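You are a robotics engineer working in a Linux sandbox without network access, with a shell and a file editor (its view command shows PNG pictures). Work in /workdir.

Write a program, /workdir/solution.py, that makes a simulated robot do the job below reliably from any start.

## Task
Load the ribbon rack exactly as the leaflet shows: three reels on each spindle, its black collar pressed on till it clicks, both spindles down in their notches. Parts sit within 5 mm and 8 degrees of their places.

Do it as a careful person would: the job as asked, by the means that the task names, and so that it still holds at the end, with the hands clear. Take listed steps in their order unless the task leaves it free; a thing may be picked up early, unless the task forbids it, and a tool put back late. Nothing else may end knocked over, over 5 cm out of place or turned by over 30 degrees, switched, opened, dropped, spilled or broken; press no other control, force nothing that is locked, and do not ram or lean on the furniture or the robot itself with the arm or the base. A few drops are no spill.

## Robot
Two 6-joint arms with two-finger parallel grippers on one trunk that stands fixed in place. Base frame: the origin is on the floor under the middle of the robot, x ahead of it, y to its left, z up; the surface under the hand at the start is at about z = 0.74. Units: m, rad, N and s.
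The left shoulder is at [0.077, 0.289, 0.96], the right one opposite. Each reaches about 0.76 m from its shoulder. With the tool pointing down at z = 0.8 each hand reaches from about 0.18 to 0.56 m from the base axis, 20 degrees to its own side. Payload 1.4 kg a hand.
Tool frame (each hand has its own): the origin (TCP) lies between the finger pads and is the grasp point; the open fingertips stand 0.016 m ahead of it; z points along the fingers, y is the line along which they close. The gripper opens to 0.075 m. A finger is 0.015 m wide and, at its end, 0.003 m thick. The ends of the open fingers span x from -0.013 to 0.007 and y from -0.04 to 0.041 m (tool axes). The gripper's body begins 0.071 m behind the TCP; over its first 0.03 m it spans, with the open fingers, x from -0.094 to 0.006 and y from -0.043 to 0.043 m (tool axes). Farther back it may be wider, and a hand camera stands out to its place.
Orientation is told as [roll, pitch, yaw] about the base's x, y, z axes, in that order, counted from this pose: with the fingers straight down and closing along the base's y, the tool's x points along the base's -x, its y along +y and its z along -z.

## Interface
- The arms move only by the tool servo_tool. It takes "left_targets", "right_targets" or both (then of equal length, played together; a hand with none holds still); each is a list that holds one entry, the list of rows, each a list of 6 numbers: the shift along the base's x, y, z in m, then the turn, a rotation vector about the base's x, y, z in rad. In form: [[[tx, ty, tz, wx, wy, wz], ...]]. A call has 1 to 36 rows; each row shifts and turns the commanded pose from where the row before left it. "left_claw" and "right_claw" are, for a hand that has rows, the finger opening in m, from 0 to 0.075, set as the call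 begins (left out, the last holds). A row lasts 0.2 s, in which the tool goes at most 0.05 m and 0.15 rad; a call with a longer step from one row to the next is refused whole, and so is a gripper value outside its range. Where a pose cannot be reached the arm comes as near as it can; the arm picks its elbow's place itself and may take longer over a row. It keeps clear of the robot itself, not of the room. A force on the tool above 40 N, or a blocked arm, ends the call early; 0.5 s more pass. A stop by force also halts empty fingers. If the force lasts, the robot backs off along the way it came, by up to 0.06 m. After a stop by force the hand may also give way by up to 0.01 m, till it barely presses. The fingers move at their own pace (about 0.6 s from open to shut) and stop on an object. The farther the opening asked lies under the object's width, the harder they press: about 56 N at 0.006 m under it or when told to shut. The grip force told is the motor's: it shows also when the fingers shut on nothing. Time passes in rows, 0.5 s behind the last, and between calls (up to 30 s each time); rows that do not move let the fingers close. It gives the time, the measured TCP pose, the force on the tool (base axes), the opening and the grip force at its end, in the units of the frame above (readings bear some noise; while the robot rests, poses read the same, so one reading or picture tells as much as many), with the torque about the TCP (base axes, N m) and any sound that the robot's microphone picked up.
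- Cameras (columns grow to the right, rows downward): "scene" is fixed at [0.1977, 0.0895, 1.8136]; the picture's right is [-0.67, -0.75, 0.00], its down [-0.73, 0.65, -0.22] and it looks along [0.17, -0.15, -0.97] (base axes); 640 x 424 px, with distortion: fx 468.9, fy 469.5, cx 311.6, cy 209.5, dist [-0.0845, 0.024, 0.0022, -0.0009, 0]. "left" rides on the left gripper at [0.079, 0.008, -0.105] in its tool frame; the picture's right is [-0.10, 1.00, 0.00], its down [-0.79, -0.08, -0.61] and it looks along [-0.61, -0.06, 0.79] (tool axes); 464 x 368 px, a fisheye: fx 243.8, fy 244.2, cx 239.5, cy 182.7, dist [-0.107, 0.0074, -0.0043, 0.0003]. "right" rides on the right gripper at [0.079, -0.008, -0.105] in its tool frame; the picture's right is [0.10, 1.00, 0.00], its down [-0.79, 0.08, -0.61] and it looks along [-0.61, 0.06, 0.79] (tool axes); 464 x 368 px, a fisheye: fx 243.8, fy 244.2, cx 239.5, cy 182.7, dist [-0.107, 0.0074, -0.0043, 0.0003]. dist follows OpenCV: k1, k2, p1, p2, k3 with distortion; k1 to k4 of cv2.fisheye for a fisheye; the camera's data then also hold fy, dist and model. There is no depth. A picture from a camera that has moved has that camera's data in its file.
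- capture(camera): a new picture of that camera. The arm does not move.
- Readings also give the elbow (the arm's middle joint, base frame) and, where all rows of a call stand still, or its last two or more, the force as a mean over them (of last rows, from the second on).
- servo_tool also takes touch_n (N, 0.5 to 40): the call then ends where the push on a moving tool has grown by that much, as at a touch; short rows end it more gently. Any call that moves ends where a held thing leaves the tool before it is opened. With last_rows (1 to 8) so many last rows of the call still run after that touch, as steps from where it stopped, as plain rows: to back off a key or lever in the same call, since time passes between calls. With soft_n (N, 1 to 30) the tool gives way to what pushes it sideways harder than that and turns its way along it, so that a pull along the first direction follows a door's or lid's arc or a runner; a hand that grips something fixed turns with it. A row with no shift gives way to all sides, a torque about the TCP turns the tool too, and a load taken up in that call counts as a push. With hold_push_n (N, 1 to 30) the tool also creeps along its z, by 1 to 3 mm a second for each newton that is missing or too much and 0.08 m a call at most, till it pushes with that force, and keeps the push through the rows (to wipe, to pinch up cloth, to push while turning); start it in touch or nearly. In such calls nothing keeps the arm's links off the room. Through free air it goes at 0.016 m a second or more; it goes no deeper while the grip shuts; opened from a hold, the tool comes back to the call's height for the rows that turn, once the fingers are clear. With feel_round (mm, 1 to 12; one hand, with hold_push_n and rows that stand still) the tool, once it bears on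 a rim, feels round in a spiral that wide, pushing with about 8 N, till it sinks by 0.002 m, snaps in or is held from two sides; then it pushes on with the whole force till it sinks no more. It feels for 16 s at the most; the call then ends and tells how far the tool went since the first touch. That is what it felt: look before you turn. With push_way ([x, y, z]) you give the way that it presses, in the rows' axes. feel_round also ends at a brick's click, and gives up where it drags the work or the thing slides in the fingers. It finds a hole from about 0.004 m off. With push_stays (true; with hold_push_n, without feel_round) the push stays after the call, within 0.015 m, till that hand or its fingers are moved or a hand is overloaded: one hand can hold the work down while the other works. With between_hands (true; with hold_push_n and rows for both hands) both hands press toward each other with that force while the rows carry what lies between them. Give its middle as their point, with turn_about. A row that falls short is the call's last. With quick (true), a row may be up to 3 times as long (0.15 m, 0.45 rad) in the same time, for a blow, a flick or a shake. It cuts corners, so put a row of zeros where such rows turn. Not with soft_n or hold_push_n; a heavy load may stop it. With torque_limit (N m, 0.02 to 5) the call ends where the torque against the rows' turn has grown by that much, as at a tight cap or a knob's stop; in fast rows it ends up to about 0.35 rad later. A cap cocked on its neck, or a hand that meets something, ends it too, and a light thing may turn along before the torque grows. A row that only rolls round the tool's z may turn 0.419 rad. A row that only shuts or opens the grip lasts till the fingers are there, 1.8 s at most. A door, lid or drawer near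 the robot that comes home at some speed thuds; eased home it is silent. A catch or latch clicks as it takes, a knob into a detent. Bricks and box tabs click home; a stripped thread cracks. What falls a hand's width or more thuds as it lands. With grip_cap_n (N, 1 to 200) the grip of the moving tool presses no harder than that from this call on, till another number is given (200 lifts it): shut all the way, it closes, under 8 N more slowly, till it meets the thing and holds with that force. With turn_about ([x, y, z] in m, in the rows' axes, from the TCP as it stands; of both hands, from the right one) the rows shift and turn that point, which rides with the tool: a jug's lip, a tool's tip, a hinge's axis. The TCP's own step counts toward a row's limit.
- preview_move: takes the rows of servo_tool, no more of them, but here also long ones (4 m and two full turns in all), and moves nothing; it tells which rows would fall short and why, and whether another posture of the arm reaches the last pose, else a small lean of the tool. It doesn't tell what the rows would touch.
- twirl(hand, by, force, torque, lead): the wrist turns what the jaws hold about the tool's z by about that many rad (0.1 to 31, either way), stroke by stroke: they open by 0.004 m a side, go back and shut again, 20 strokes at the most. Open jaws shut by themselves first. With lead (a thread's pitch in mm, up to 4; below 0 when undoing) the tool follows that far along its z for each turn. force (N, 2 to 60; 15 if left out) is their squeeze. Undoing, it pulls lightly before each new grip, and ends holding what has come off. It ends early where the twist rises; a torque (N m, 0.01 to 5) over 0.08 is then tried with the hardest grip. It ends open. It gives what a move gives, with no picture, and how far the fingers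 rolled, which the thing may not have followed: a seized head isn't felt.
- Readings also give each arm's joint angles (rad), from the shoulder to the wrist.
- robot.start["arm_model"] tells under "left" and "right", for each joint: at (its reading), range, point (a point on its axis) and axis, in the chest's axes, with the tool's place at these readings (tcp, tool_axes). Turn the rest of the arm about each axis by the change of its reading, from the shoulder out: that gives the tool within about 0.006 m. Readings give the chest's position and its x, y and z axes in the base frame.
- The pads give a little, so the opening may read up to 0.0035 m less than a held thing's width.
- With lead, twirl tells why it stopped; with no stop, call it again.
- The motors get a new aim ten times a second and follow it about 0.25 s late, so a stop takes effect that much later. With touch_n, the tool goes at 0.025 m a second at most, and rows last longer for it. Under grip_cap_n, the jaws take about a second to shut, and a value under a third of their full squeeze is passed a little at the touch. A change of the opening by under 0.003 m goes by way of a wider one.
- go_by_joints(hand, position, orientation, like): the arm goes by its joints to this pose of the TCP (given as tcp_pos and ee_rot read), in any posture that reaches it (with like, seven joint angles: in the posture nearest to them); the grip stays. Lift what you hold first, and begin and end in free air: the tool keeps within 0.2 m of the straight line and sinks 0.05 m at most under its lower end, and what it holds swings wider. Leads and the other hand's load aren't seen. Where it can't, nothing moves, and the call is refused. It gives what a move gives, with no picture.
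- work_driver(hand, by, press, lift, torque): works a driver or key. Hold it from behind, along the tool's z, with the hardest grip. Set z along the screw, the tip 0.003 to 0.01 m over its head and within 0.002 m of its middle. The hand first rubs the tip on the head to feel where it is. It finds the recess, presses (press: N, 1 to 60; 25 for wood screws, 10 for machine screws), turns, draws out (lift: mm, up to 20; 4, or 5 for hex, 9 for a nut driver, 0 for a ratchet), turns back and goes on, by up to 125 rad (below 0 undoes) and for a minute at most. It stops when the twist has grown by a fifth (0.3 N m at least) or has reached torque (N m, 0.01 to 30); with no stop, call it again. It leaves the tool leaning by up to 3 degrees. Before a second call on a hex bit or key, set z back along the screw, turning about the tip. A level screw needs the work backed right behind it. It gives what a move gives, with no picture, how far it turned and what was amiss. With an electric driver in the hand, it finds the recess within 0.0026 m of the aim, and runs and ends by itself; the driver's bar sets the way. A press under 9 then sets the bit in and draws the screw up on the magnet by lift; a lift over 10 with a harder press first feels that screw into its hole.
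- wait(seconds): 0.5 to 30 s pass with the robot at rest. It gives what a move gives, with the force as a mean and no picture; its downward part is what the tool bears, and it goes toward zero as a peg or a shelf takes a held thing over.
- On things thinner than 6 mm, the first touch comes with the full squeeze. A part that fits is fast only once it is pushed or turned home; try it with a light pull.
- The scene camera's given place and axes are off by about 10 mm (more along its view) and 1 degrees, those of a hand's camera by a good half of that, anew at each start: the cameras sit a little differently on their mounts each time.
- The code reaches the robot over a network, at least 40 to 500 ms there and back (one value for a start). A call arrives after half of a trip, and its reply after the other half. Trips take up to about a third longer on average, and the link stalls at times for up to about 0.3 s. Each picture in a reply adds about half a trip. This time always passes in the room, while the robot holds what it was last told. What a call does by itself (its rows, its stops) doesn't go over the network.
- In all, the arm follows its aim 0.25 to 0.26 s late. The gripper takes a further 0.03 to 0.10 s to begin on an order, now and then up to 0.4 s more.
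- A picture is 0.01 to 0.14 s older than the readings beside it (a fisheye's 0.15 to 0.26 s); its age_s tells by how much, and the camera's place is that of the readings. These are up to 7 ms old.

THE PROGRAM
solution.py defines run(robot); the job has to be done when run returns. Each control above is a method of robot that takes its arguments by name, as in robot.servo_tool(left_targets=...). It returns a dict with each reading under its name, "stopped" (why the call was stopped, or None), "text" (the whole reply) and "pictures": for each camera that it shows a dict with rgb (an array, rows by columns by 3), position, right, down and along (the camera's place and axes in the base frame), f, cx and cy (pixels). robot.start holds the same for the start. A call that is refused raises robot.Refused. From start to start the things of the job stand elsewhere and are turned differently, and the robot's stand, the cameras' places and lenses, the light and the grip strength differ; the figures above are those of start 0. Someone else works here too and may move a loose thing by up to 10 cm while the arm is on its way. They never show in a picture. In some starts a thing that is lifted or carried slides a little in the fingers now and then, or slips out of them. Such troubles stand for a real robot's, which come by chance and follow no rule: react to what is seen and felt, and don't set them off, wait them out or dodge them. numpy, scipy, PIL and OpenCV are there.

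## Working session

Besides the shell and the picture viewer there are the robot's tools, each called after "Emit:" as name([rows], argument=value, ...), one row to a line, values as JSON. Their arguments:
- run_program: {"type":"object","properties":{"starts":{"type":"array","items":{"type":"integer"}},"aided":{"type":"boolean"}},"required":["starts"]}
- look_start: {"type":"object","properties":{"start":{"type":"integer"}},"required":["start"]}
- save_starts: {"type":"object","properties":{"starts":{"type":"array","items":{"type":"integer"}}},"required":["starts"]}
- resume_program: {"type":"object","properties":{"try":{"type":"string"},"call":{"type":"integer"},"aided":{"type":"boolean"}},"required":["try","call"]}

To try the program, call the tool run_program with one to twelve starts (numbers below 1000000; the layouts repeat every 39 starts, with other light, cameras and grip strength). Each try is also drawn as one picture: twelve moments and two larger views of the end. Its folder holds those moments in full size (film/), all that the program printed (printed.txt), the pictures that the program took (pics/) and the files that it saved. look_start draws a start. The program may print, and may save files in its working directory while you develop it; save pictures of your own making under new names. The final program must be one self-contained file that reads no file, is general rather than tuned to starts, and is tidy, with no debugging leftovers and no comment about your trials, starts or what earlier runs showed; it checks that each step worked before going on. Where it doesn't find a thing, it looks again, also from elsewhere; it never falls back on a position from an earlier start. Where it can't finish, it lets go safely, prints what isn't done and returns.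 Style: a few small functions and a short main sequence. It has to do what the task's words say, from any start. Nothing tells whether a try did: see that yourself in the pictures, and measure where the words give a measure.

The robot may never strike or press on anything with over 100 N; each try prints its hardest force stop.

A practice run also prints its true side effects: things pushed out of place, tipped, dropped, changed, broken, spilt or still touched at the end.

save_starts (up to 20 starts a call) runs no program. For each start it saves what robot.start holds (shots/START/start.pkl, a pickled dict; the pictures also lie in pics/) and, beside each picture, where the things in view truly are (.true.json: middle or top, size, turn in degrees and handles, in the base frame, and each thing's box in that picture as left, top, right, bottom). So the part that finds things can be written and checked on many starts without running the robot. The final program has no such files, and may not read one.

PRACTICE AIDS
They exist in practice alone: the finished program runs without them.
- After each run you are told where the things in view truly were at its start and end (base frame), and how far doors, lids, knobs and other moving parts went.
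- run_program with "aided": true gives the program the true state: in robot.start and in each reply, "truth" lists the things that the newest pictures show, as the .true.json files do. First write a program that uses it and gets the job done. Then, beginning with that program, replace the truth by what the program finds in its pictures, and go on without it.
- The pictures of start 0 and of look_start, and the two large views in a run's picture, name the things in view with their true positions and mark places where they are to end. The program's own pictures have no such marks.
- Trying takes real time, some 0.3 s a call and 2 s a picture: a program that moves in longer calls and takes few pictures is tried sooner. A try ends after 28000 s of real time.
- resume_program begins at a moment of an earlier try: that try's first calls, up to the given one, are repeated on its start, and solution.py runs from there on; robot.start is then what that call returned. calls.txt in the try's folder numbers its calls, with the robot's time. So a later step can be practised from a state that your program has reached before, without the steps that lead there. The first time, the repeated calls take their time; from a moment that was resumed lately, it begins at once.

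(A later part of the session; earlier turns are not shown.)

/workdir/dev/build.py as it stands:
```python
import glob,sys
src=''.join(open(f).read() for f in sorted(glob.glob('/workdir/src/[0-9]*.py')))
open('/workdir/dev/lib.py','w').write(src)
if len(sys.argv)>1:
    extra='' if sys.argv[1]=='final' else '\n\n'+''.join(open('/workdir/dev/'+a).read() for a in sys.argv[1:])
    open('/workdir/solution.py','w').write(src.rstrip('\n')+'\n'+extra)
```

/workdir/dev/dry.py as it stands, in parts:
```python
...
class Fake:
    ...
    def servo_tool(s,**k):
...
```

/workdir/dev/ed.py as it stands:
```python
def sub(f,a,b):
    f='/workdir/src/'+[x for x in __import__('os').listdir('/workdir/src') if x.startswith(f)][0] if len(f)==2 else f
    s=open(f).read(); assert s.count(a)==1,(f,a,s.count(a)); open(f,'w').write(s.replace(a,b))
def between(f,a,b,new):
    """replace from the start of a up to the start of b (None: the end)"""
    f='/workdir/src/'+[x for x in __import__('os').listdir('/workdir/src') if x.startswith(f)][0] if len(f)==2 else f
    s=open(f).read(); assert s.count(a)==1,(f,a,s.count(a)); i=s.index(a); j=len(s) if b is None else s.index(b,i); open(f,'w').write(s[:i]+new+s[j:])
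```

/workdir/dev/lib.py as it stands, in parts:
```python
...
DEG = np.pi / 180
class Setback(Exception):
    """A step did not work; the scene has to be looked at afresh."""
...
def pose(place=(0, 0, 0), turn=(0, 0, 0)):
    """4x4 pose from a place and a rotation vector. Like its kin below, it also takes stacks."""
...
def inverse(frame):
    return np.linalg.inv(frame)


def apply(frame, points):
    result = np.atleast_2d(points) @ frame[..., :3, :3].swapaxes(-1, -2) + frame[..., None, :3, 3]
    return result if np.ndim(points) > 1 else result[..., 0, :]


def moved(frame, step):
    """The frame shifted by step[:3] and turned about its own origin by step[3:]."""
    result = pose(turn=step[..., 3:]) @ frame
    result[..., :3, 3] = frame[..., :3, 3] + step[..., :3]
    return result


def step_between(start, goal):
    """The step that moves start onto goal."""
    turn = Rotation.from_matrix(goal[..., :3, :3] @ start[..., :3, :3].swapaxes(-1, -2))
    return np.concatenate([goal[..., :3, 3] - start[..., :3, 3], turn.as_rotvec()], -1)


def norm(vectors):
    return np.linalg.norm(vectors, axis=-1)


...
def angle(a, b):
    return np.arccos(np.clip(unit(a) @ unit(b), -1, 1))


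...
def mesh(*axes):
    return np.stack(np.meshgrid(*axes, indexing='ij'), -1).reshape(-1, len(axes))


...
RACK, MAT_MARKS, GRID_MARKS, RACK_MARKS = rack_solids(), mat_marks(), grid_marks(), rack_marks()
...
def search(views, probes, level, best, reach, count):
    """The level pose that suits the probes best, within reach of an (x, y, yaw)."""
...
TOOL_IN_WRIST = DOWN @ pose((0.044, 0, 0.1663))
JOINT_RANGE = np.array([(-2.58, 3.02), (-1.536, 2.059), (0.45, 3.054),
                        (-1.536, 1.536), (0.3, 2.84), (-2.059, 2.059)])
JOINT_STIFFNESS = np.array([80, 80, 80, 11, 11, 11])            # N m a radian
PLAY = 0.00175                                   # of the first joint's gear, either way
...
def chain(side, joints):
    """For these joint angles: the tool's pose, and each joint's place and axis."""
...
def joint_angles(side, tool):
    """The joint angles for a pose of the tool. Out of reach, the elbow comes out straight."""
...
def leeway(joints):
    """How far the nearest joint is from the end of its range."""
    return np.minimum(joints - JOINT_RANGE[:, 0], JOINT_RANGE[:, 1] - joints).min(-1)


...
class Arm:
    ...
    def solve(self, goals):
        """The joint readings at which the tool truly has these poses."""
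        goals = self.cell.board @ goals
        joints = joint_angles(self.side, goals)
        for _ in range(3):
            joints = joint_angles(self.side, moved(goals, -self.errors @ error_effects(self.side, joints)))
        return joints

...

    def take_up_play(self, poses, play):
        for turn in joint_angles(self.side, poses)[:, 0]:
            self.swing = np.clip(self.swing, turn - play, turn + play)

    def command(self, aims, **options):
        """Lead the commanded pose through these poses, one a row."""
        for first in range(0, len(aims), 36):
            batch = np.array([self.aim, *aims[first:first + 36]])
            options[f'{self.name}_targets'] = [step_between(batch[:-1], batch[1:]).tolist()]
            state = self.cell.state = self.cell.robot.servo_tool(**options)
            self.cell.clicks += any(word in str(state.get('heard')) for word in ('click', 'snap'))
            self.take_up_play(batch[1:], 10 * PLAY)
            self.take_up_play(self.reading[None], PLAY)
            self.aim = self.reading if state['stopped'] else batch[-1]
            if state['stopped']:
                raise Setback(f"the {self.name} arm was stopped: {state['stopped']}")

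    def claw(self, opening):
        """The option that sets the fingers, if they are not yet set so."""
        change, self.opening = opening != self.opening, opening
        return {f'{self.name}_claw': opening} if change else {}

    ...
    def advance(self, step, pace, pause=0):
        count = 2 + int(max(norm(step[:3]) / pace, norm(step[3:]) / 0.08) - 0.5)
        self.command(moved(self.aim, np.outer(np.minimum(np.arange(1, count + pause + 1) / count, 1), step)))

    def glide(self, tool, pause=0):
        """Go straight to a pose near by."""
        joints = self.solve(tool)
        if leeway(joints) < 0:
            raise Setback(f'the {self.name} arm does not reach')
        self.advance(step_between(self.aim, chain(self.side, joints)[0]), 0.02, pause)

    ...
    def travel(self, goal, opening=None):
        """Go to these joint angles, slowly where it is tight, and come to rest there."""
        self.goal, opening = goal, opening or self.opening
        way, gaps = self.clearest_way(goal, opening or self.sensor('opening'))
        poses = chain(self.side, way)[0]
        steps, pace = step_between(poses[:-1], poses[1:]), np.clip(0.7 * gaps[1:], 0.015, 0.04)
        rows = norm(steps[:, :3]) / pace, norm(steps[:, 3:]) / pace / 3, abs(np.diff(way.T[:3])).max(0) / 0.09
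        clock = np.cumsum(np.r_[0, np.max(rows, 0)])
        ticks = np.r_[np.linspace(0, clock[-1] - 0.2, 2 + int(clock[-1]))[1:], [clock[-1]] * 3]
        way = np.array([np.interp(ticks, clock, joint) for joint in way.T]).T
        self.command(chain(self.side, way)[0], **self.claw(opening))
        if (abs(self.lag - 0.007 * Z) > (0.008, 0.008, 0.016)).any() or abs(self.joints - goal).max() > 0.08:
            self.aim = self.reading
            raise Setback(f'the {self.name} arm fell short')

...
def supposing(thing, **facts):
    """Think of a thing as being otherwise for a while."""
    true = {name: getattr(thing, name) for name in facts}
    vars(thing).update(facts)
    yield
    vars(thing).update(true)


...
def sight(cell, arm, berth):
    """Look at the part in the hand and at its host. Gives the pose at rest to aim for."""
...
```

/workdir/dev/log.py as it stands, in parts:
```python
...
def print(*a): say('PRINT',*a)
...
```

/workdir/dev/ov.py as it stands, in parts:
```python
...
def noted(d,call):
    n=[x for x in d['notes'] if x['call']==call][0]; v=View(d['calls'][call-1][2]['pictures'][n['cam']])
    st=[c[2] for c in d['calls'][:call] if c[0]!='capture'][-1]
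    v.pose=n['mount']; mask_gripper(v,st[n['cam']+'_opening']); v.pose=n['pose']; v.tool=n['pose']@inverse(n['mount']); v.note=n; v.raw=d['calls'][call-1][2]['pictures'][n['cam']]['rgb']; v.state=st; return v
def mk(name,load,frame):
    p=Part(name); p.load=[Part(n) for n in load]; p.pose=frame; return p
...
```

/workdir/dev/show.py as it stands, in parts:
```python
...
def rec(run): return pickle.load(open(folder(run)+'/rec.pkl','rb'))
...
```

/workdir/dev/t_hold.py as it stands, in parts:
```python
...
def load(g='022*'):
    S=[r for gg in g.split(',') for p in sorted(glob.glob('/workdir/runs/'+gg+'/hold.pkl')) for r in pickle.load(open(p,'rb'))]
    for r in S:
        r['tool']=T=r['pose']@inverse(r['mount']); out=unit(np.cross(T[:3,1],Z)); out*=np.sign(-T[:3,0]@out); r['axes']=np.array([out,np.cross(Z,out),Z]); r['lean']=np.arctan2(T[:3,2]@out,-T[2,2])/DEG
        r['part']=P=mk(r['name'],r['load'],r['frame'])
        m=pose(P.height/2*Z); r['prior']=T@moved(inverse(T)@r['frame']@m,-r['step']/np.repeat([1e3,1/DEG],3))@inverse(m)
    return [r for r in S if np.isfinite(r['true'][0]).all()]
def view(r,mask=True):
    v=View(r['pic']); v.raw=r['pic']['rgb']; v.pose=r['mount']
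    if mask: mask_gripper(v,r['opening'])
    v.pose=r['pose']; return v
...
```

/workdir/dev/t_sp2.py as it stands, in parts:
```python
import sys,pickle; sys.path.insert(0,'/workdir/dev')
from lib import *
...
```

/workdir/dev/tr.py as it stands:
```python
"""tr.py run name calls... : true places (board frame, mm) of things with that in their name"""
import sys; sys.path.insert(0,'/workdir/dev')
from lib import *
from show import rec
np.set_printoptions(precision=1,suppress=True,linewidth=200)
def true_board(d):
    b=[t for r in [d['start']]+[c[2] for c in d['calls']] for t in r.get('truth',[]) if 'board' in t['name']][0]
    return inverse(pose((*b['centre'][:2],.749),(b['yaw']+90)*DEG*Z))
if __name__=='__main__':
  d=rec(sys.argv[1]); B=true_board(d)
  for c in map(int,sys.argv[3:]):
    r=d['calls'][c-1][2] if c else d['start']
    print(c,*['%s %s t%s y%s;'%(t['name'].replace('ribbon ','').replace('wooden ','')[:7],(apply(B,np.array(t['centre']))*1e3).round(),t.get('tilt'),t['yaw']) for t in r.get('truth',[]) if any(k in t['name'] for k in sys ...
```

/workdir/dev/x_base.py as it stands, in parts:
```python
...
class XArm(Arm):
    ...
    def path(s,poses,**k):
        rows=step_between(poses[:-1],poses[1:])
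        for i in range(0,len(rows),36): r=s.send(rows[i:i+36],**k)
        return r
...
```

```bash
cd /workdir && cat > /tmp/e1.py <<'EOF'
import sys; sys.path.insert(0,'/workdir/dev')
from ed import *
# --- arm
between('07',"JOINT_RANGE = np.array","JOINT_STIFFNESS",'''JOINT_ENDS = np.array([(-2.58, 3.015), (-1.535, 2.058), (0, 3.052), (-1.535, 1.535), (0.04, 3.1), (-2.058, 2.058)])
JOINT_RANGE = JOINT_ENDS + [(0, 0), (0, 0), (0.45, 0), (0, 0), (0.26, -0.26), (0, 0)]   # what a plan may use
''')
between('07',"    def take_up_play(","    def claw(",'''    def take_up_play(self, tool, play):
        turn = joint_angles(self.side, tool)[0]
        self.swing = np.clip(self.swing, turn - play, turn + play)

    def rows_through(self, aims):
        """The rows that lead the command through these poses, as far as the joints go."""
        joints = np.clip(joint_angles(self.side, np.array(aims)), *JOINT_ENDS.T)
        poses = np.array([self.aim, *chain(self.side, joints)[0]])
        steps = step_between(poses[:-1], poses[1:])
        counts = 1 + np.maximum(norm(steps[:, :3]) / 0.049, norm(steps[:, 3:]) / 0.149).astype(int)
        return np.repeat(steps / counts[:, None], counts, 0)

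    def command(self, aims, **options):
        """Lead the commanded pose through these poses, and listen for clicks meanwhile."""
        rows = self.rows_through(aims)
        for batch in np.split(rows, range(36, len(rows), 36)):
            options[f'{self.name}_targets'] = [batch.tolist()]
            state = self.cell.state = self.cell.robot.servo_tool(**options)
            self.cell.clicks += any(word in str(state.get('heard')) for word in ('click', 'snap'))
            for row in batch:
                self.aim = moved(self.aim, row)
                self.take_up_play(self.aim, 10 * PLAY)
            self.take_up_play(self.reading, PLAY)
            stopped = state['stopped'] or next((name for name in state if 'out of reach' in name), None)
            if stopped:
                self.aim = self.reading
                raise Setback(f'the {self.name} arm was stopped: {stopped}')

''')
sub('07','''        joints = self.solve(tool)
        if leeway(joints) < 0:
            raise Setback(f'the {self.name} arm does not reach')
        self.advance(step_between(self.aim, chain(self.side, joints)[0]), 0.02, pause)''','''        self.advance(step_between(self.aim, chain(self.side, self.solve(tool))[0]), 0.02, pause)''')
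sub('07','''            self.aim = self.reading
            raise Setback(f'the {self.name} arm fell short')''','''            raise Setback(f'the {self.name} arm fell short')''')
EOF
python3 /tmp/e1.py; cat dev/t_sp2.py; cat dev/show.py | head -30; grep -n "Setback\|hold \|TAKE\|PUT" runs/029*121/log.txt | tail -32 | cut -c1-200
```

```text
import sys,pickle; sys.path.insert(0,'/workdir/dev')
from lib import *
np.set_printoptions(precision=1,suppress=True,linewidth=200)
S=pickle.load(open('/tmp/sp.pkl','rb')); part=Part('spindle'); R=[]
for s in S:
    if not s['first']: continue
    v=View(s['raw']); v.pose=s['mount']; mask_gripper(v,s['opening']); v.pose=s['pose']; tool=v.pose@inverse(s['mount'])
    def me(masked,shift=.0015,tilt=.03,reaches=(6,3,2,2)):
        with supposing(v,usable=v.usable if masked else v.with_fingers):
            return part.measure([v],RACK,s['prior'],(shift,.0007,shift),(.015,tilt,.015),tool,reaches)
    a,sa=me(0); b,sb=me(1)
    e=lambda f:np.r_[(part.middle(f)-s['ctr'])*1e3,angle(f[:3,2],Z)/DEG-s['tilt']]
    R.append((s['lean'],e(s['prior']),e(a),e(b),sa,sb))
    if s['lean']!=10 or norm(e(a)[:3])>2.5: print(s['run'],s['call'],'lean',s['lean'],'prior',e(s['prior']),'un',e(a),'%.2f'%sa,'masked',e(b),'%.2f'%sb)
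r=[x for x in R if x[0]==10]
print(len(r),[np.sqrt(np.mean([x[k]**2 for x in r],0)) for k in (1,2,3)],[np.percentile([x[k] for x in r],[0,10,50])*100 for k in (4,5)])
"""show.py run scale cols call[:x0,y0,x1,y1] ... -> view/m.png"""
import sys,pickle,glob,cv2,numpy as np
def folder(run):
    a,_,b=run.partition('/'); return glob.glob('/workdir/runs/%03d_start%s'%(int(a),b or '*'))[0]
def rec(run): return pickle.load(open(folder(run)+'/rec.pkl','rb'))
def tile(ims,cols,name='m.png'):
    h=max(i.shape[0] for i in ims); w=max(i.shape[1] for i in ims)
    ims=[cv2.copyMakeBorder(i,0,h-i.shape[0],0,w-i.shape[1],cv2.BORDER_CONSTANT) for i in ims]
    while len(ims)%cols: ims.append(ims[0]*0)
    cv2.imwrite('/workdir/view/'+name,np.vstack([np.hstack(ims[i:i+cols]) for i in range(0,len(ims),cols)])[...,::-1])
if __name__=='__main__':
    d=rec(sys.argv[1]); sc=float(sys.argv[2]); ims=[]; A=sys.argv[4:]
    caps=[i+1 for i,c in enumerate(d['calls']) if c[0]=='capture']
    if len(A)==1 and '-' in A[0]: a,b=map(int,A[0].split('-')); A=[str(c) for c in caps if a<=c<=b]
    for a in A:
        n,_,c=a.partition(':'); n=min(caps,key=lambda k:abs(k-int(n)))
        cam,p=list(d['calls'][n-1][2]['pictures'].items())[0]; im=p['rgb']
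        if c: c=list(map(int,c.split(','))); im=im[c[1]:c[3],c[0]:c[2]]
        im=cv2.resize(im,None,fx=sc,fy=sc,interpolation=cv2.INTER_CUBIC if sc>=1 else cv2.INTER_AREA)
        cv2.putText(im,'%d %s'%(n,cam),(3,14),0,0.5,(255,255,0),1); ims.append(im)
    tile(ims,int(sys.argv[3]))
318: 217   433s     hold spindle True 0.52 best 0.55 [ 0.2 -0.1 -0.   0.1  0.4  0.1] foot [-23.1  60.  108.1]
325: 223   446s     hold spindle True 0.52 best 0.56 [ 0.1 -0.1 -1.  -0.2 -0.3 -0.2] foot [-25.4  59.8 108.4]
332: 229   459s     hold spindle True 0.51 best 0.57 [-0.  -0.1 -0.6  0.  -0.9  0. ] foot [-21.2  62.  111.4]
339: 235   473s     hold spindle True 0.56 best 0.57 [-0.2  0.2  0.8 -0.1  0.1 -0.1] foot [-24.8  60.  109.5]
347: 242   488s     hold spindle True 0.57 best 0.57 [-0.3  0.   0.2 -0.  -0.1 -0. ] foot [-22.5  59.  106.7]
352: 246   501s PRINT Setback: the spindle part does not go down.
357: 249   505s     hold spindle True 0.56 best 0.61 [-0.  -0.  -0.1 -0.  -0.2  0. ] foot [-24.8  62.2 179.9]
358: 249   505s PUT spindle [   0.  -135.     1.5]
361: 252   523s     hold spindle False 0.32 best 0.38 [0. 0. 0. 0. 0. 0.] foot [   2.3 -131.7   51. ]
362: 252   523s PRINT Setback: the spindle part sits askew in the fingers.
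367: 255   535s     hold spindle False 0.38 best 0.42 [0. 0. 0. 0. 0. 0.] foot [  -1.9 -134.5  149.3]
368: 255   535s PUT spindle [   0.  -135.     1.5]
371: 257   544s     hold spindle False 0.38 best 0.43 [0. 0. 0. 0. 0. 0.] foot [  -0.1 -134.6   50.1]
372: 257   544s PRINT Setback: the spindle part sits askew in the fingers.
377: 260   557s     hold spindle False 0.38 best 0.43 [0. 0. 0. 0. 0. 0.] foot [   0.8 -134.   150.2]
378: 260   557s PUT spindle [   0.  -135.     1.5]
381: 262   569s     hold spindle True 0.32 best 0.46 [ 0.8 -0.7 -7.1 -1.   8.5  0.3] foot [   3.1 -126.9   58. ]
387: 267   583s     hold spindle False 0.36 best 0.45 [0. 0. 0. 0. 0. 0.] foot [  -5.3 -138.5   68.2]
388: 267   583s PRINT Setback: the spindle part sits askew in the fingers.
393: 270   595s     hold spindle True 0.23 best 0.46 [ 4.5 -0.7  1.8 -0.  -8.1 -0. ] foot [  -4.8 -145.   155.5]
394: 270   595s PUT spindle [   0.  -135.     1.5]
395: 271   606s PRINT Setback: the right arm fell short.
400: 274   610s     hold spindle True 0.46 best 0.46 [ 0.   0.1  0.6 -0.1  0.4 -0.2] foot [  -2.4 -131.9  150.8]
401: 274   610s PUT spindle [   0.  -135.     1.5]
402: 275   623s PRINT Setback: the right arm fell short.
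407: 278   628s     hold spindle True 0.45 best 0.45 [-1.1 -0.5  0.1  0.5 -1.5  0.6] foot [  -2.6 -142.1  150.7]
408: 278   628s PUT spindle [   0.  -135.     1.5]
411: 280   640s     hold spindle False 0.40 best 0.46 [0. 0. 0. 0. 0. 0.] foot [   1.8 -133.6   38.9]
412: 280   640s PRINT Setback: the spindle part sits askew in the fingers.
417: 283   654s     hold spindle True 0.41 best 0.46 [ 0.1 -0.1  0.3  0.1  0.2  0.1] foot [  -5.3 -140.8  148.3]
418: 283   654s PUT spindle [   0.  -135.     1.5]
419: 283   654s PRINT Setback: row 1 steps farther than a row can; nothing moved.
```

```bash
cd /workdir && cat > /tmp/e2.py <<'EOF'
import sys; sys.path.insert(0,'/workdir/dev')
from ed import *
between('10',"def measure_hold(","def sight(",'''def possible_slides(part, hold):
    """Steps by which a part may have slid and tipped between the pads; a spindle also lengthwise."""
    shifts = mesh([-0.005, 0, 0.005], [0], [-0.005, 0, 0.005])
    if part.kind == 'spindle':
        shifts = np.vstack([shifts, np.outer([-0.03, -0.02, -0.01, 0.01, 0.02, 0.03], hold[:3, 2])])
    return [np.r_[shift, tilt * Y] for shift in shifts for tilt in (-0.4, -0.15, 0, 0.15, 0.4)]


def measure_hold(cell, arm, view):
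    """See how the part sits in the fingers. Tells whether that worked."""
    def measure(hold, shift, tilt):
        with supposing(view, usable=view.with_fingers if part.footing or part.load else view.usable):
            spread = (shift, 0.0007, shift), (0.015, tilt, 0.015)
            return part.measure([view], solids, tool @ hold, *spread, tool, (6, 3, 2, 2))

    part, tool, middle = arm.held, arm.tool, pose(arm.held.middle(arm.hold))
    solids = cell.solids(without=[part])
    frame, share = measure(arm.hold, 0.0015, 0.03)
    if share < (0.6 if part.kind == 'spindle' else 0.7):
        fits = [(share, frame, share)]
        for slide in possible_slides(part, arm.hold):
            frame, share = measure(moved(middle, slide) @ inverse(middle) @ arm.hold, 0.004, 0.1)
            doubt = 0.05 + 0.3 * angle(frame[:3, 2], fits[0][1][:3, 2]) + 2 * max(norm(slide[:3]) - 0.008, 0)
            fits.append((share - doubt, frame, share))
        _, frame, share = max(fits, key=itemgetter(0))
    if share > 0.4:
        part.pose, arm.hold = frame, inverse(tool) @ frame
    return share > 0.4


''')
EOF
python3 /tmp/e2.py; python3 dev/build.py; cat dev/t_sp.py; cat dev/rec.py; grep -n "hold \|TAKE\|PUT" runs/029*121/log.txt | sed -n '/TAKE spindle/,$p' | tail -50 | head -22 | cut -c1-200
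```

```text
"""in-hand fit of bare spindles: first look of each put; error of the foot and axis against truth"""
import sys,glob,re; sys.path.insert(0,'/workdir/dev')
from lib import *
from show import rec
from ov import noted,mk
from tr import true_board
import pickle
np.set_printoptions(precision=1,suppress=True,linewidth=200)
out=[]
for p in sorted(glob.glob('/workdir/runs/02[456]*')):
    L=open(p+'/log.txt').read().splitlines(); d=None; lean=None; first=False
    for i,l in enumerate(L):
        if 'TAKE' in l: lean=int(re.search(r'lean (-?\d+)',l)[1]); first=True; take=l; bare='spindle' in l and '62.5' not in l
        if 'hold spindle' in l and bare:
            d=d or pickle.load(open(p+'/rec.pkl','rb')); c=int(l.split()[0]); v=noted(d,c); part=mk(*v.note['parts'][-1])
            if part.load: continue
            step=np.array([float(x) for x in re.search(r'\[(.*?)\]',l)[1].split()])/np.repeat([1e3,1/DEG],3)
            m=pose(part.height/2*Z); h=inverse(v.tool)@part.pose@m; prior=v.tool@moved(h,-step)@inverse(m)
            B=true_board(d); T=[(apply(B,np.array(t['centre'])),t.get('tilt')) for t in d['calls'][c-2][2].get('truth',[]) if 'spindle' in t['name']]
            if not T: continue
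            ctr,tilt=min(T,key=lambda t:norm(t[0]-part.middle(part.pose)))
            out.append(dict(run=p[14:],call=c,lean=lean,first=first,raw=d['calls'][c-1][2]['pictures'][v.note['cam']],pose=v.pose,mount=v.note['mount'],opening=v.state[v.note['cam']+'_opening'],prior=prior,got=part.pose,ctr=ctr,tilt=tilt)); first=False
pickle.dump(out,open('/tmp/sp.pkl','wb')); print(len(out))
"""dev only: records every reply (streamed to disk)."""
import pickle, json, os, traceback, time
class Rec:
    def __init__(s, robot):
        s.robot=robot; s.Refused=robot.Refused; s.calls=[]; s.start=robot.start; s.notes=[]; s.snaps={}; s.f=open('stream.pkl','wb')
    def __getattr__(s,name):
        def call(**k):
            r=getattr(s.robot,name)(**k); s.calls.append(name); pickle.dump((name,k,r),s.f); return r
        return call
    def dump(s):
        s.f.close(); f=open('stream.pkl','rb'); calls=[pickle.load(f) for _ in s.calls]
        pickle.dump(dict(start=s.start,calls=calls,notes=s.notes,snaps=s.snaps),open('rec.pkl','wb')); os.remove('stream.pkl')
def recorded(main):
    def run(robot):
        r=Rec(robot)
        try: main(r)
        except Exception: traceback.print_exc(file=__import__('sys').stdout)
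        finally: r.dump()
    return run
74:  47   109s     hold spindle True 0.73 best 0.73 [ 0.4  0.6 -1.   0.8  0.8 -0.1] foot [   0.2 -135.    48.3]
88:  56   119s TAKE red by right cost 0.3 lean 10 from [-136.   -99.1   -0.2] to [   0.  -135.    30.9]
98:  60   127s TAKE red by right cost 0.7 lean 10 from [ -83.7 -120.8   -0.3] to [   0.  -135.    30.9]
109:  67   140s PUT red [   0.  -135.    30.9]
112:  70   151s     hold red True 0.80 best 0.80 [-0.4  0.1 -0.9 -0.1 -0.3  0. ] foot [  -2.3 -134.7  155.1]
132:  82   165s TAKE white by left cost 1.1 lean 20 from [-116.   269.     0.8] to [   0.  -135.    52.9]
144:  90   182s PUT white [   0.  -135.    52.9]
147:  92   189s     hold white True 0.85 best 0.85 [-0.1 -0.1 -0.3 -0.3  0.9  0.1] foot [   0.7 -133.8  150.9]
166: 103   202s TAKE green by right cost 0.6 lean 20 from [-126.   123.1   -0.5] to [   0.  -135.    74.9]
178: 111   223s PUT green [   0.  -135.    74.9]
181: 113   228s     hold green True 0.75 best 0.75 [ 0.   0.3 -0.5 -0.4 -1.2  0.1] foot [  -2.1 -131.   151. ]
203: 127   242s TAKE collar by right cost 0.2 lean 10 from [-112.5  -15.5    0.8] to [   0.  -135.    98.4]
216: 136   256s PUT collar [   0.  -135.    98.4]
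219: 138   260s     hold collar True 0.94 best 0.94 [-0.5  0.2  0.4  0.1  0.6 -0. ] foot [  -1.2 -132.3  153.4]
235: 148   272s TAKE spindle by right cost 1.0 lean -50 from [   0.4 -134.3    0.3] to [-20.   62.5  55.5]
246: 155   287s PUT spindle [-20.   62.5  55.5]
249: 158   297s     hold spindle True 0.34 best 0.54 [-6.9  0.4 -7.3  0.1  1.   0.1] foot [-24.2  64.6 115.8]
256: 164   311s     hold spindle True 0.50 best 0.56 [ 6.   1.3 -8.2 -0.7 -1.  -0.8] foot [-27.7  50.2 107.5]
262: 169   322s     hold spindle True 0.57 best 0.58 [ 0.3  0.3 -0.6 -0.2 -0.  -0.2] foot [-24.4  58.2 109.5]
269: 175   337s     hold spindle True 0.52 best 0.58 [-0.2  0.2  0.8  0.1  0.5  0.1] foot [-23.1  61.3 109.3]
276: 181   351s     hold spindle True 0.53 best 0.55 [-0.1  0.1  0.3 -0.2  0.2 -0.2] foot [-23.5  61.5 108.8]
283: 187   365s     hold spindle True 0.54 best 0.55 [ 0.1  0.  -0.3 -0.  -0.3 -0. ] foot [-24.7  60.5 109.7]
```

```bash
cd /workdir && cat dev/ov.py | head -30; cat > dev/t_ld.py <<'EOF'
"""measure_hold on recorded looks at spindles: error of the middle against truth, old and new"""
import sys,glob,re,time; sys.path.insert(0,'/workdir/dev')
from lib import *
from ov import noted,mk
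from tr import true_board
import pickle
from types import SimpleNamespace as NS
np.set_printoptions(precision=1,suppress=True,linewidth=200)
for p in sorted(x for g in sys.argv[1].split(',') for x in glob.glob('/workdir/runs/'+g)):
    L=open(p+'/log.txt').read().splitlines(); d=None; n=0
    for i,l in enumerate(L):
        if 'TAKE' in l: lean=int(re.search(r'lean (-?\d+)',l)[1]); n=0
        if 'hold spindle' in l and float(l.split()[5])<0.6 and n<2:
            n+=1
            d=d or pickle.load(open(p+'/rec.pkl','rb')); c=int(l.split()[0]); v=noted(d,c); part=mk(*v.note['parts'][-1])
            step=np.array([float(x) for x in re.search(r'\[(.*?)\]',l)[1].split()])/np.repeat([1e3,1/DEG],3)
            m=pose(part.height/2*Z); h=inverse(v.tool)@part.pose@m; prior=moved(h,-step)@inverse(m)
            B=true_board(d); T=[(apply(B,np.array(t['centre'])),t.get('tilt')) for t in d['calls'][c-2][2].get('truth',[]) if 'spindle' in t['name']]
            if not T: continue
            ctr,tilt=min(T,key=lambda t:norm(t[0]-part.middle(part.pose)))
            e=lambda f:np.r_[(part.middle(f)-ctr)*1e3,angle(f[:3,2],Z)/DEG-(tilt or 0)]
            old=part.pose; arm=NS(held=part,tool=v.tool,hold=prior); t=time.time()
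            ok=measure_hold(NS(solids=lambda **k:RACK),arm,v)
            print(p[14:],c,len(part.load),'lean',lean,l.split()[5],l.split()[7],'prior',e(v.tool@prior),'old',e(old),'new',ok,e(part.pose),'%.0fs'%(time.time()-t),flush=True)
EOF
timeout 550 python3 dev/t_ld.py "029*,026*,025*"
```

```text
"""ov.py run cols half calls... : noted views with the fitted parts drawn -> view/m.png"""
import sys; sys.path.insert(0,'/workdir/dev')
from lib import *
from show import rec,tile
def noted(d,call):
    n=[x for x in d['notes'] if x['call']==call][0]; v=View(d['calls'][call-1][2]['pictures'][n['cam']])
    st=[c[2] for c in d['calls'][:call] if c[0]!='capture'][-1]
    v.pose=n['mount']; mask_gripper(v,st[n['cam']+'_opening']); v.pose=n['pose']; v.tool=n['pose']@inverse(n['mount']); v.note=n; v.raw=d['calls'][call-1][2]['pictures'][n['cam']]['rgb']; v.state=st; return v
def mk(name,load,frame):
    p=Part(name); p.load=[Part(n) for n in load]; p.pose=frame; return p
def overlay(v,parts,sc=3,half=80,centre=None,dots=True):
    im=cv2.resize(np.clip(v.raw*1.25,0,255).astype(np.uint8),None,fx=sc,fy=sc,interpolation=cv2.INTER_CUBIC)
    solids=[s for p in parts for s in p.solids(p.pose)]
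    for part,col in zip(parts,[(0,255,0),(255,0,255),(0,255,255)]*5):
        m=part.marks(v,part.pose,[s for p in parts if p is not part for s in p.solids(p.pose)])
        if dots:
          for p in v.project(m[:,0]): cv2.circle(im,tuple(np.round((p+.5)*sc-.5).astype(int).tolist()),1,col,-1)
    if centre is None: centre=parts[0].middle(parts[0].pose) if parts else v.tool[:3,3]
    c=((v.project(centre[None])[0])*sc).astype(int)
    im=cv2.copyMakeBorder(im,*[half*sc*2]*4,cv2.BORDER_CONSTANT); c=np.clip(c+half*sc*2,half*sc,[im.shape[1]-half*sc,im.shape[0]-half*sc])
    return im[c[1]-half*sc:c[1]+half*sc,c[0]-half*sc:c[0]+half*sc].copy()
if __name__=='__main__':
    d=rec(sys.argv[1]); ims=[]; half=int(sys.argv[3]); sc=max(1,240//half)
    for c in sys.argv[4:]:
        v=noted(d,abs(int(c))); im=overlay(v,[mk(*p) for p in v.note['parts']][:2],sc,half,dots=int(c)>0); cv2.putText(im,c,(3,14),0,.5,(255,255,0),1); ims.append(im)
    tile(ims,int(sys.argv[2]))
025_start100 44 0 lean 20 0.56 0.63 prior [ 0.7 -0.1 -0.1  0.4] old [ 5.5 -2.1 -3.4  2.1] new True [ 0.4  0.1 -0.3  0.5] 0s
025_start100 212 4 lean 70 0.55 0.59 prior [-0.6 -3.1  0.2 -0. ] old [-1.1 -1.1  1.7  0.6] new True [-1.1 -1.2  1.6  0.8] 9s
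025_start100 236 0 lean 20 0.56 0.61 prior [-0.6  0.3 -0.8 -0.4] old [-0.7  0.1 -0.8 -0.3] new True [-0.9  0.  -1.  -0.3] 0s
025_start101 349 4 lean -50 0.39 0.61 prior [  0.9 -14.5   2.4   5.4] old [ 2.2 -6.3 -0.3 -5.7] new True [ 0.5 -1.4 -0.4 -0.5] 9s
025_start104 149 4 lean -60 0.54 0.61 prior [-0.3  0.   0.5  0.8] old [ 0.5 -2.6 -6.5 -9.6] new True [-0.9 -2.1  0.8  1.1] 9s
025_start105 256 4 lean -50 0.55 0.84 prior [ 0.  -2.3  0.8 -0.3] old [-0.3 -2.4 -2.7 -5.2] new True [-0.3 -2.4 -2.6 -5. ] 9s
025_start105 389 4 lean -60 0.53 0.55 prior [-0.2 -3.5  1.8 -0.1] old [ 0.2 -2.6  0.1 -0.9] new True [ 0.2 -2.6  0.1 -0.9] 9s
025_start106 177 0 lean 20 0.57 0.64 prior [ 0.6  0.8 -1.9 -0.3] old [ 5.   3.3 -4.8  2.3] new True [-0.8 -0.  -1.2 -0.2] 0s
026_start107 64 0 lean 20 0.59 0.59 prior [ 0.1  0.2 -1.3  0.4] old [-0.   0.5 -1.   0.6] new True [-0.4  0.4 -0.7  0.9] 0s
026_start111 212 0 lean 20 0.58 0.63 prior [-0.8 -0.3 -0.9  0.6] old [ 0.4  0.2 -1.7  0.6] new True [-0.7 -0.1 -1.4  0.8] 4s
026_start115 38 0 lean 10 0.55 0.62 prior [ 0.1  1.  -0.6 -0.4] old [2.3 3.2 0.  4.3] new True [-0.2  0.8 -0.  -0.3] 0s
026_start115 52 0 lean 10 0.57 0.61 prior [ 3.4  3.2 -1.  -4.4] old [ 3.4  3.2 -1.7 -4.9] new True [ 3.1  2.9 -0.9 -4.7] 0s
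026_start115 227 0 lean -110 0.36 0.56 prior [-0.3 -3.8 -7.3 11. ] old [-0.1 -0.5 -8.3 -5.6] new True [-0.3 -0.1 -0.3  3.9] 4s
026_start115 248 0 lean -50 0.51 0.61 prior [-0.1  0.9 -3.2 -0.4] old [ 0.8  1.5 -2.1  1.9] new True [ 0.2  0.2 -3.1 -0. ] 0s
026_start115 254 0 lean -50 0.51 0.51 prior [ 0.4  1.2 -2.3 -1.3] old [ 0.6  1.2 -2.3 -1. ] new True [-0.4  0.7 -3.1  0.4] 0s
026_start116 219 0 lean 120 0.50 0.50 prior [-0.   1.1  0.1 -1.5] old [-0.2  0.3  0.1  0.5] new False [-0.2  0.3  0.1  0.5] 3s
026_start116 237 0 lean -60 0.54 0.54 prior [ 0.5  1.8 -3.1 -0.8] old [ 0.5  0.9 -4.  -0.5] new True [ 0.4  1.1 -3.5 -0.9] 0s
026_start116 245 0 lean -60 0.49 0.57 prior [ 0.3  1.1 -3.6 -0.1] old [ 1.   0.6 -7.4 23.7] new True [ 0.3  2.4 -4.3 -0.4] 4s
026_start116 312 0 lean -110 0.59 0.73 prior [ 4.  -0.6 -7.4  4.3] old [ 1.  -1.   1.5 -5.1] new True [ 3.  -0.8 -3.7  8.9] 0s
026_start116 337 0 lean -80 0.38 0.61 prior [-0.4  1.1 -5.1 11.6] old [ 0.7  2.3 -2.5  2.2] new True [ 0.8  2.5 -2.6  2.5] 4s
026_start116 366 0 lean 65 0.54 0.75 prior [ 7.3 -1.8 -1.2 -3. ] old [ 0.5  0.  -2.   5. ] new True [-0.4  0.3 -2.   4.9] 4s
026_start118 376 4 lean -60 0.57 0.61 prior [-0.2 -2.8  0.4 -0.4] old [ 0.  -2.9  1.   0.8] new True [ 0.  -2.9  1.   0.8] 10s
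029_start120 374 4 lean -60 0.55 0.57 prior [ 0.3 -1.6  0.5  0.9] old [ 0.1 -3.1 -0.  -1.4] new True [ 0.1 -3.1 -0.  -1.4] 9s
029_start121 158 4 lean -50 0.34 0.54 prior [  0.2 -25.6  -0.1   1.4] old [ -2.6 -24.9   9.5   0.4] new True [ 0.1 -2.  -1.  -1.3] 10s
029_start121 164 4 lean -50 0.50 0.56 prior [ -2.2 -24.3   9.4  -0.7] old [ -3.8 -34.2  11.4   0.1] new True [ -3.1 -31.4  13.8   3.1] 10s
029_start122 30 0 lean 130 0.20 0.28 prior [  0.   -4.3  17.7 -13.4] old [  0.   -4.3  17.7 -13.4] new False [  0.   -4.3  17.7 -13.4] 4s
029_start123 378 4 lean -60 0.58 0.61 prior [-0.2 -1.  -1.5  1. ] old [-0.3 -2.5 -0.4 -0.5] new True [-0.3 -2.5 -0.3 -0.5] 10s
029_start126 63 0 lean 30 0.58 0.65 prior [ 0.1 -0.2 -1.9  0.3] old [ 0.5  0.3 -1.8 -0.4] new True [ 0.2 -0.1 -1.7 -0. ] 4s
029_start174 151 0 lean 70 0.50 0.50 prior [   1.     2.7   -1.1 -177.7] old [   0.5    0.9    1.  -176.8] new True [   0.5    0.9    1.  -176.8] 4s
029_start174 159 0 lean 70 0.35 0.44 prior [   0.5    0.4    0.2 -178.5] old [  -1.2   -4.    -8.  -174. ] new False [  -1.2   -4.    -8.  -174. ] 4s
029_start213 189 0 lean 100 0.37 0.41 prior [ 1.1 -0.4 -3.4 13.5] old [ 1.1 -0.4 -3.4 13.5] new False [ 1.1 -0.4 -3.4 13.5] 4s
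```

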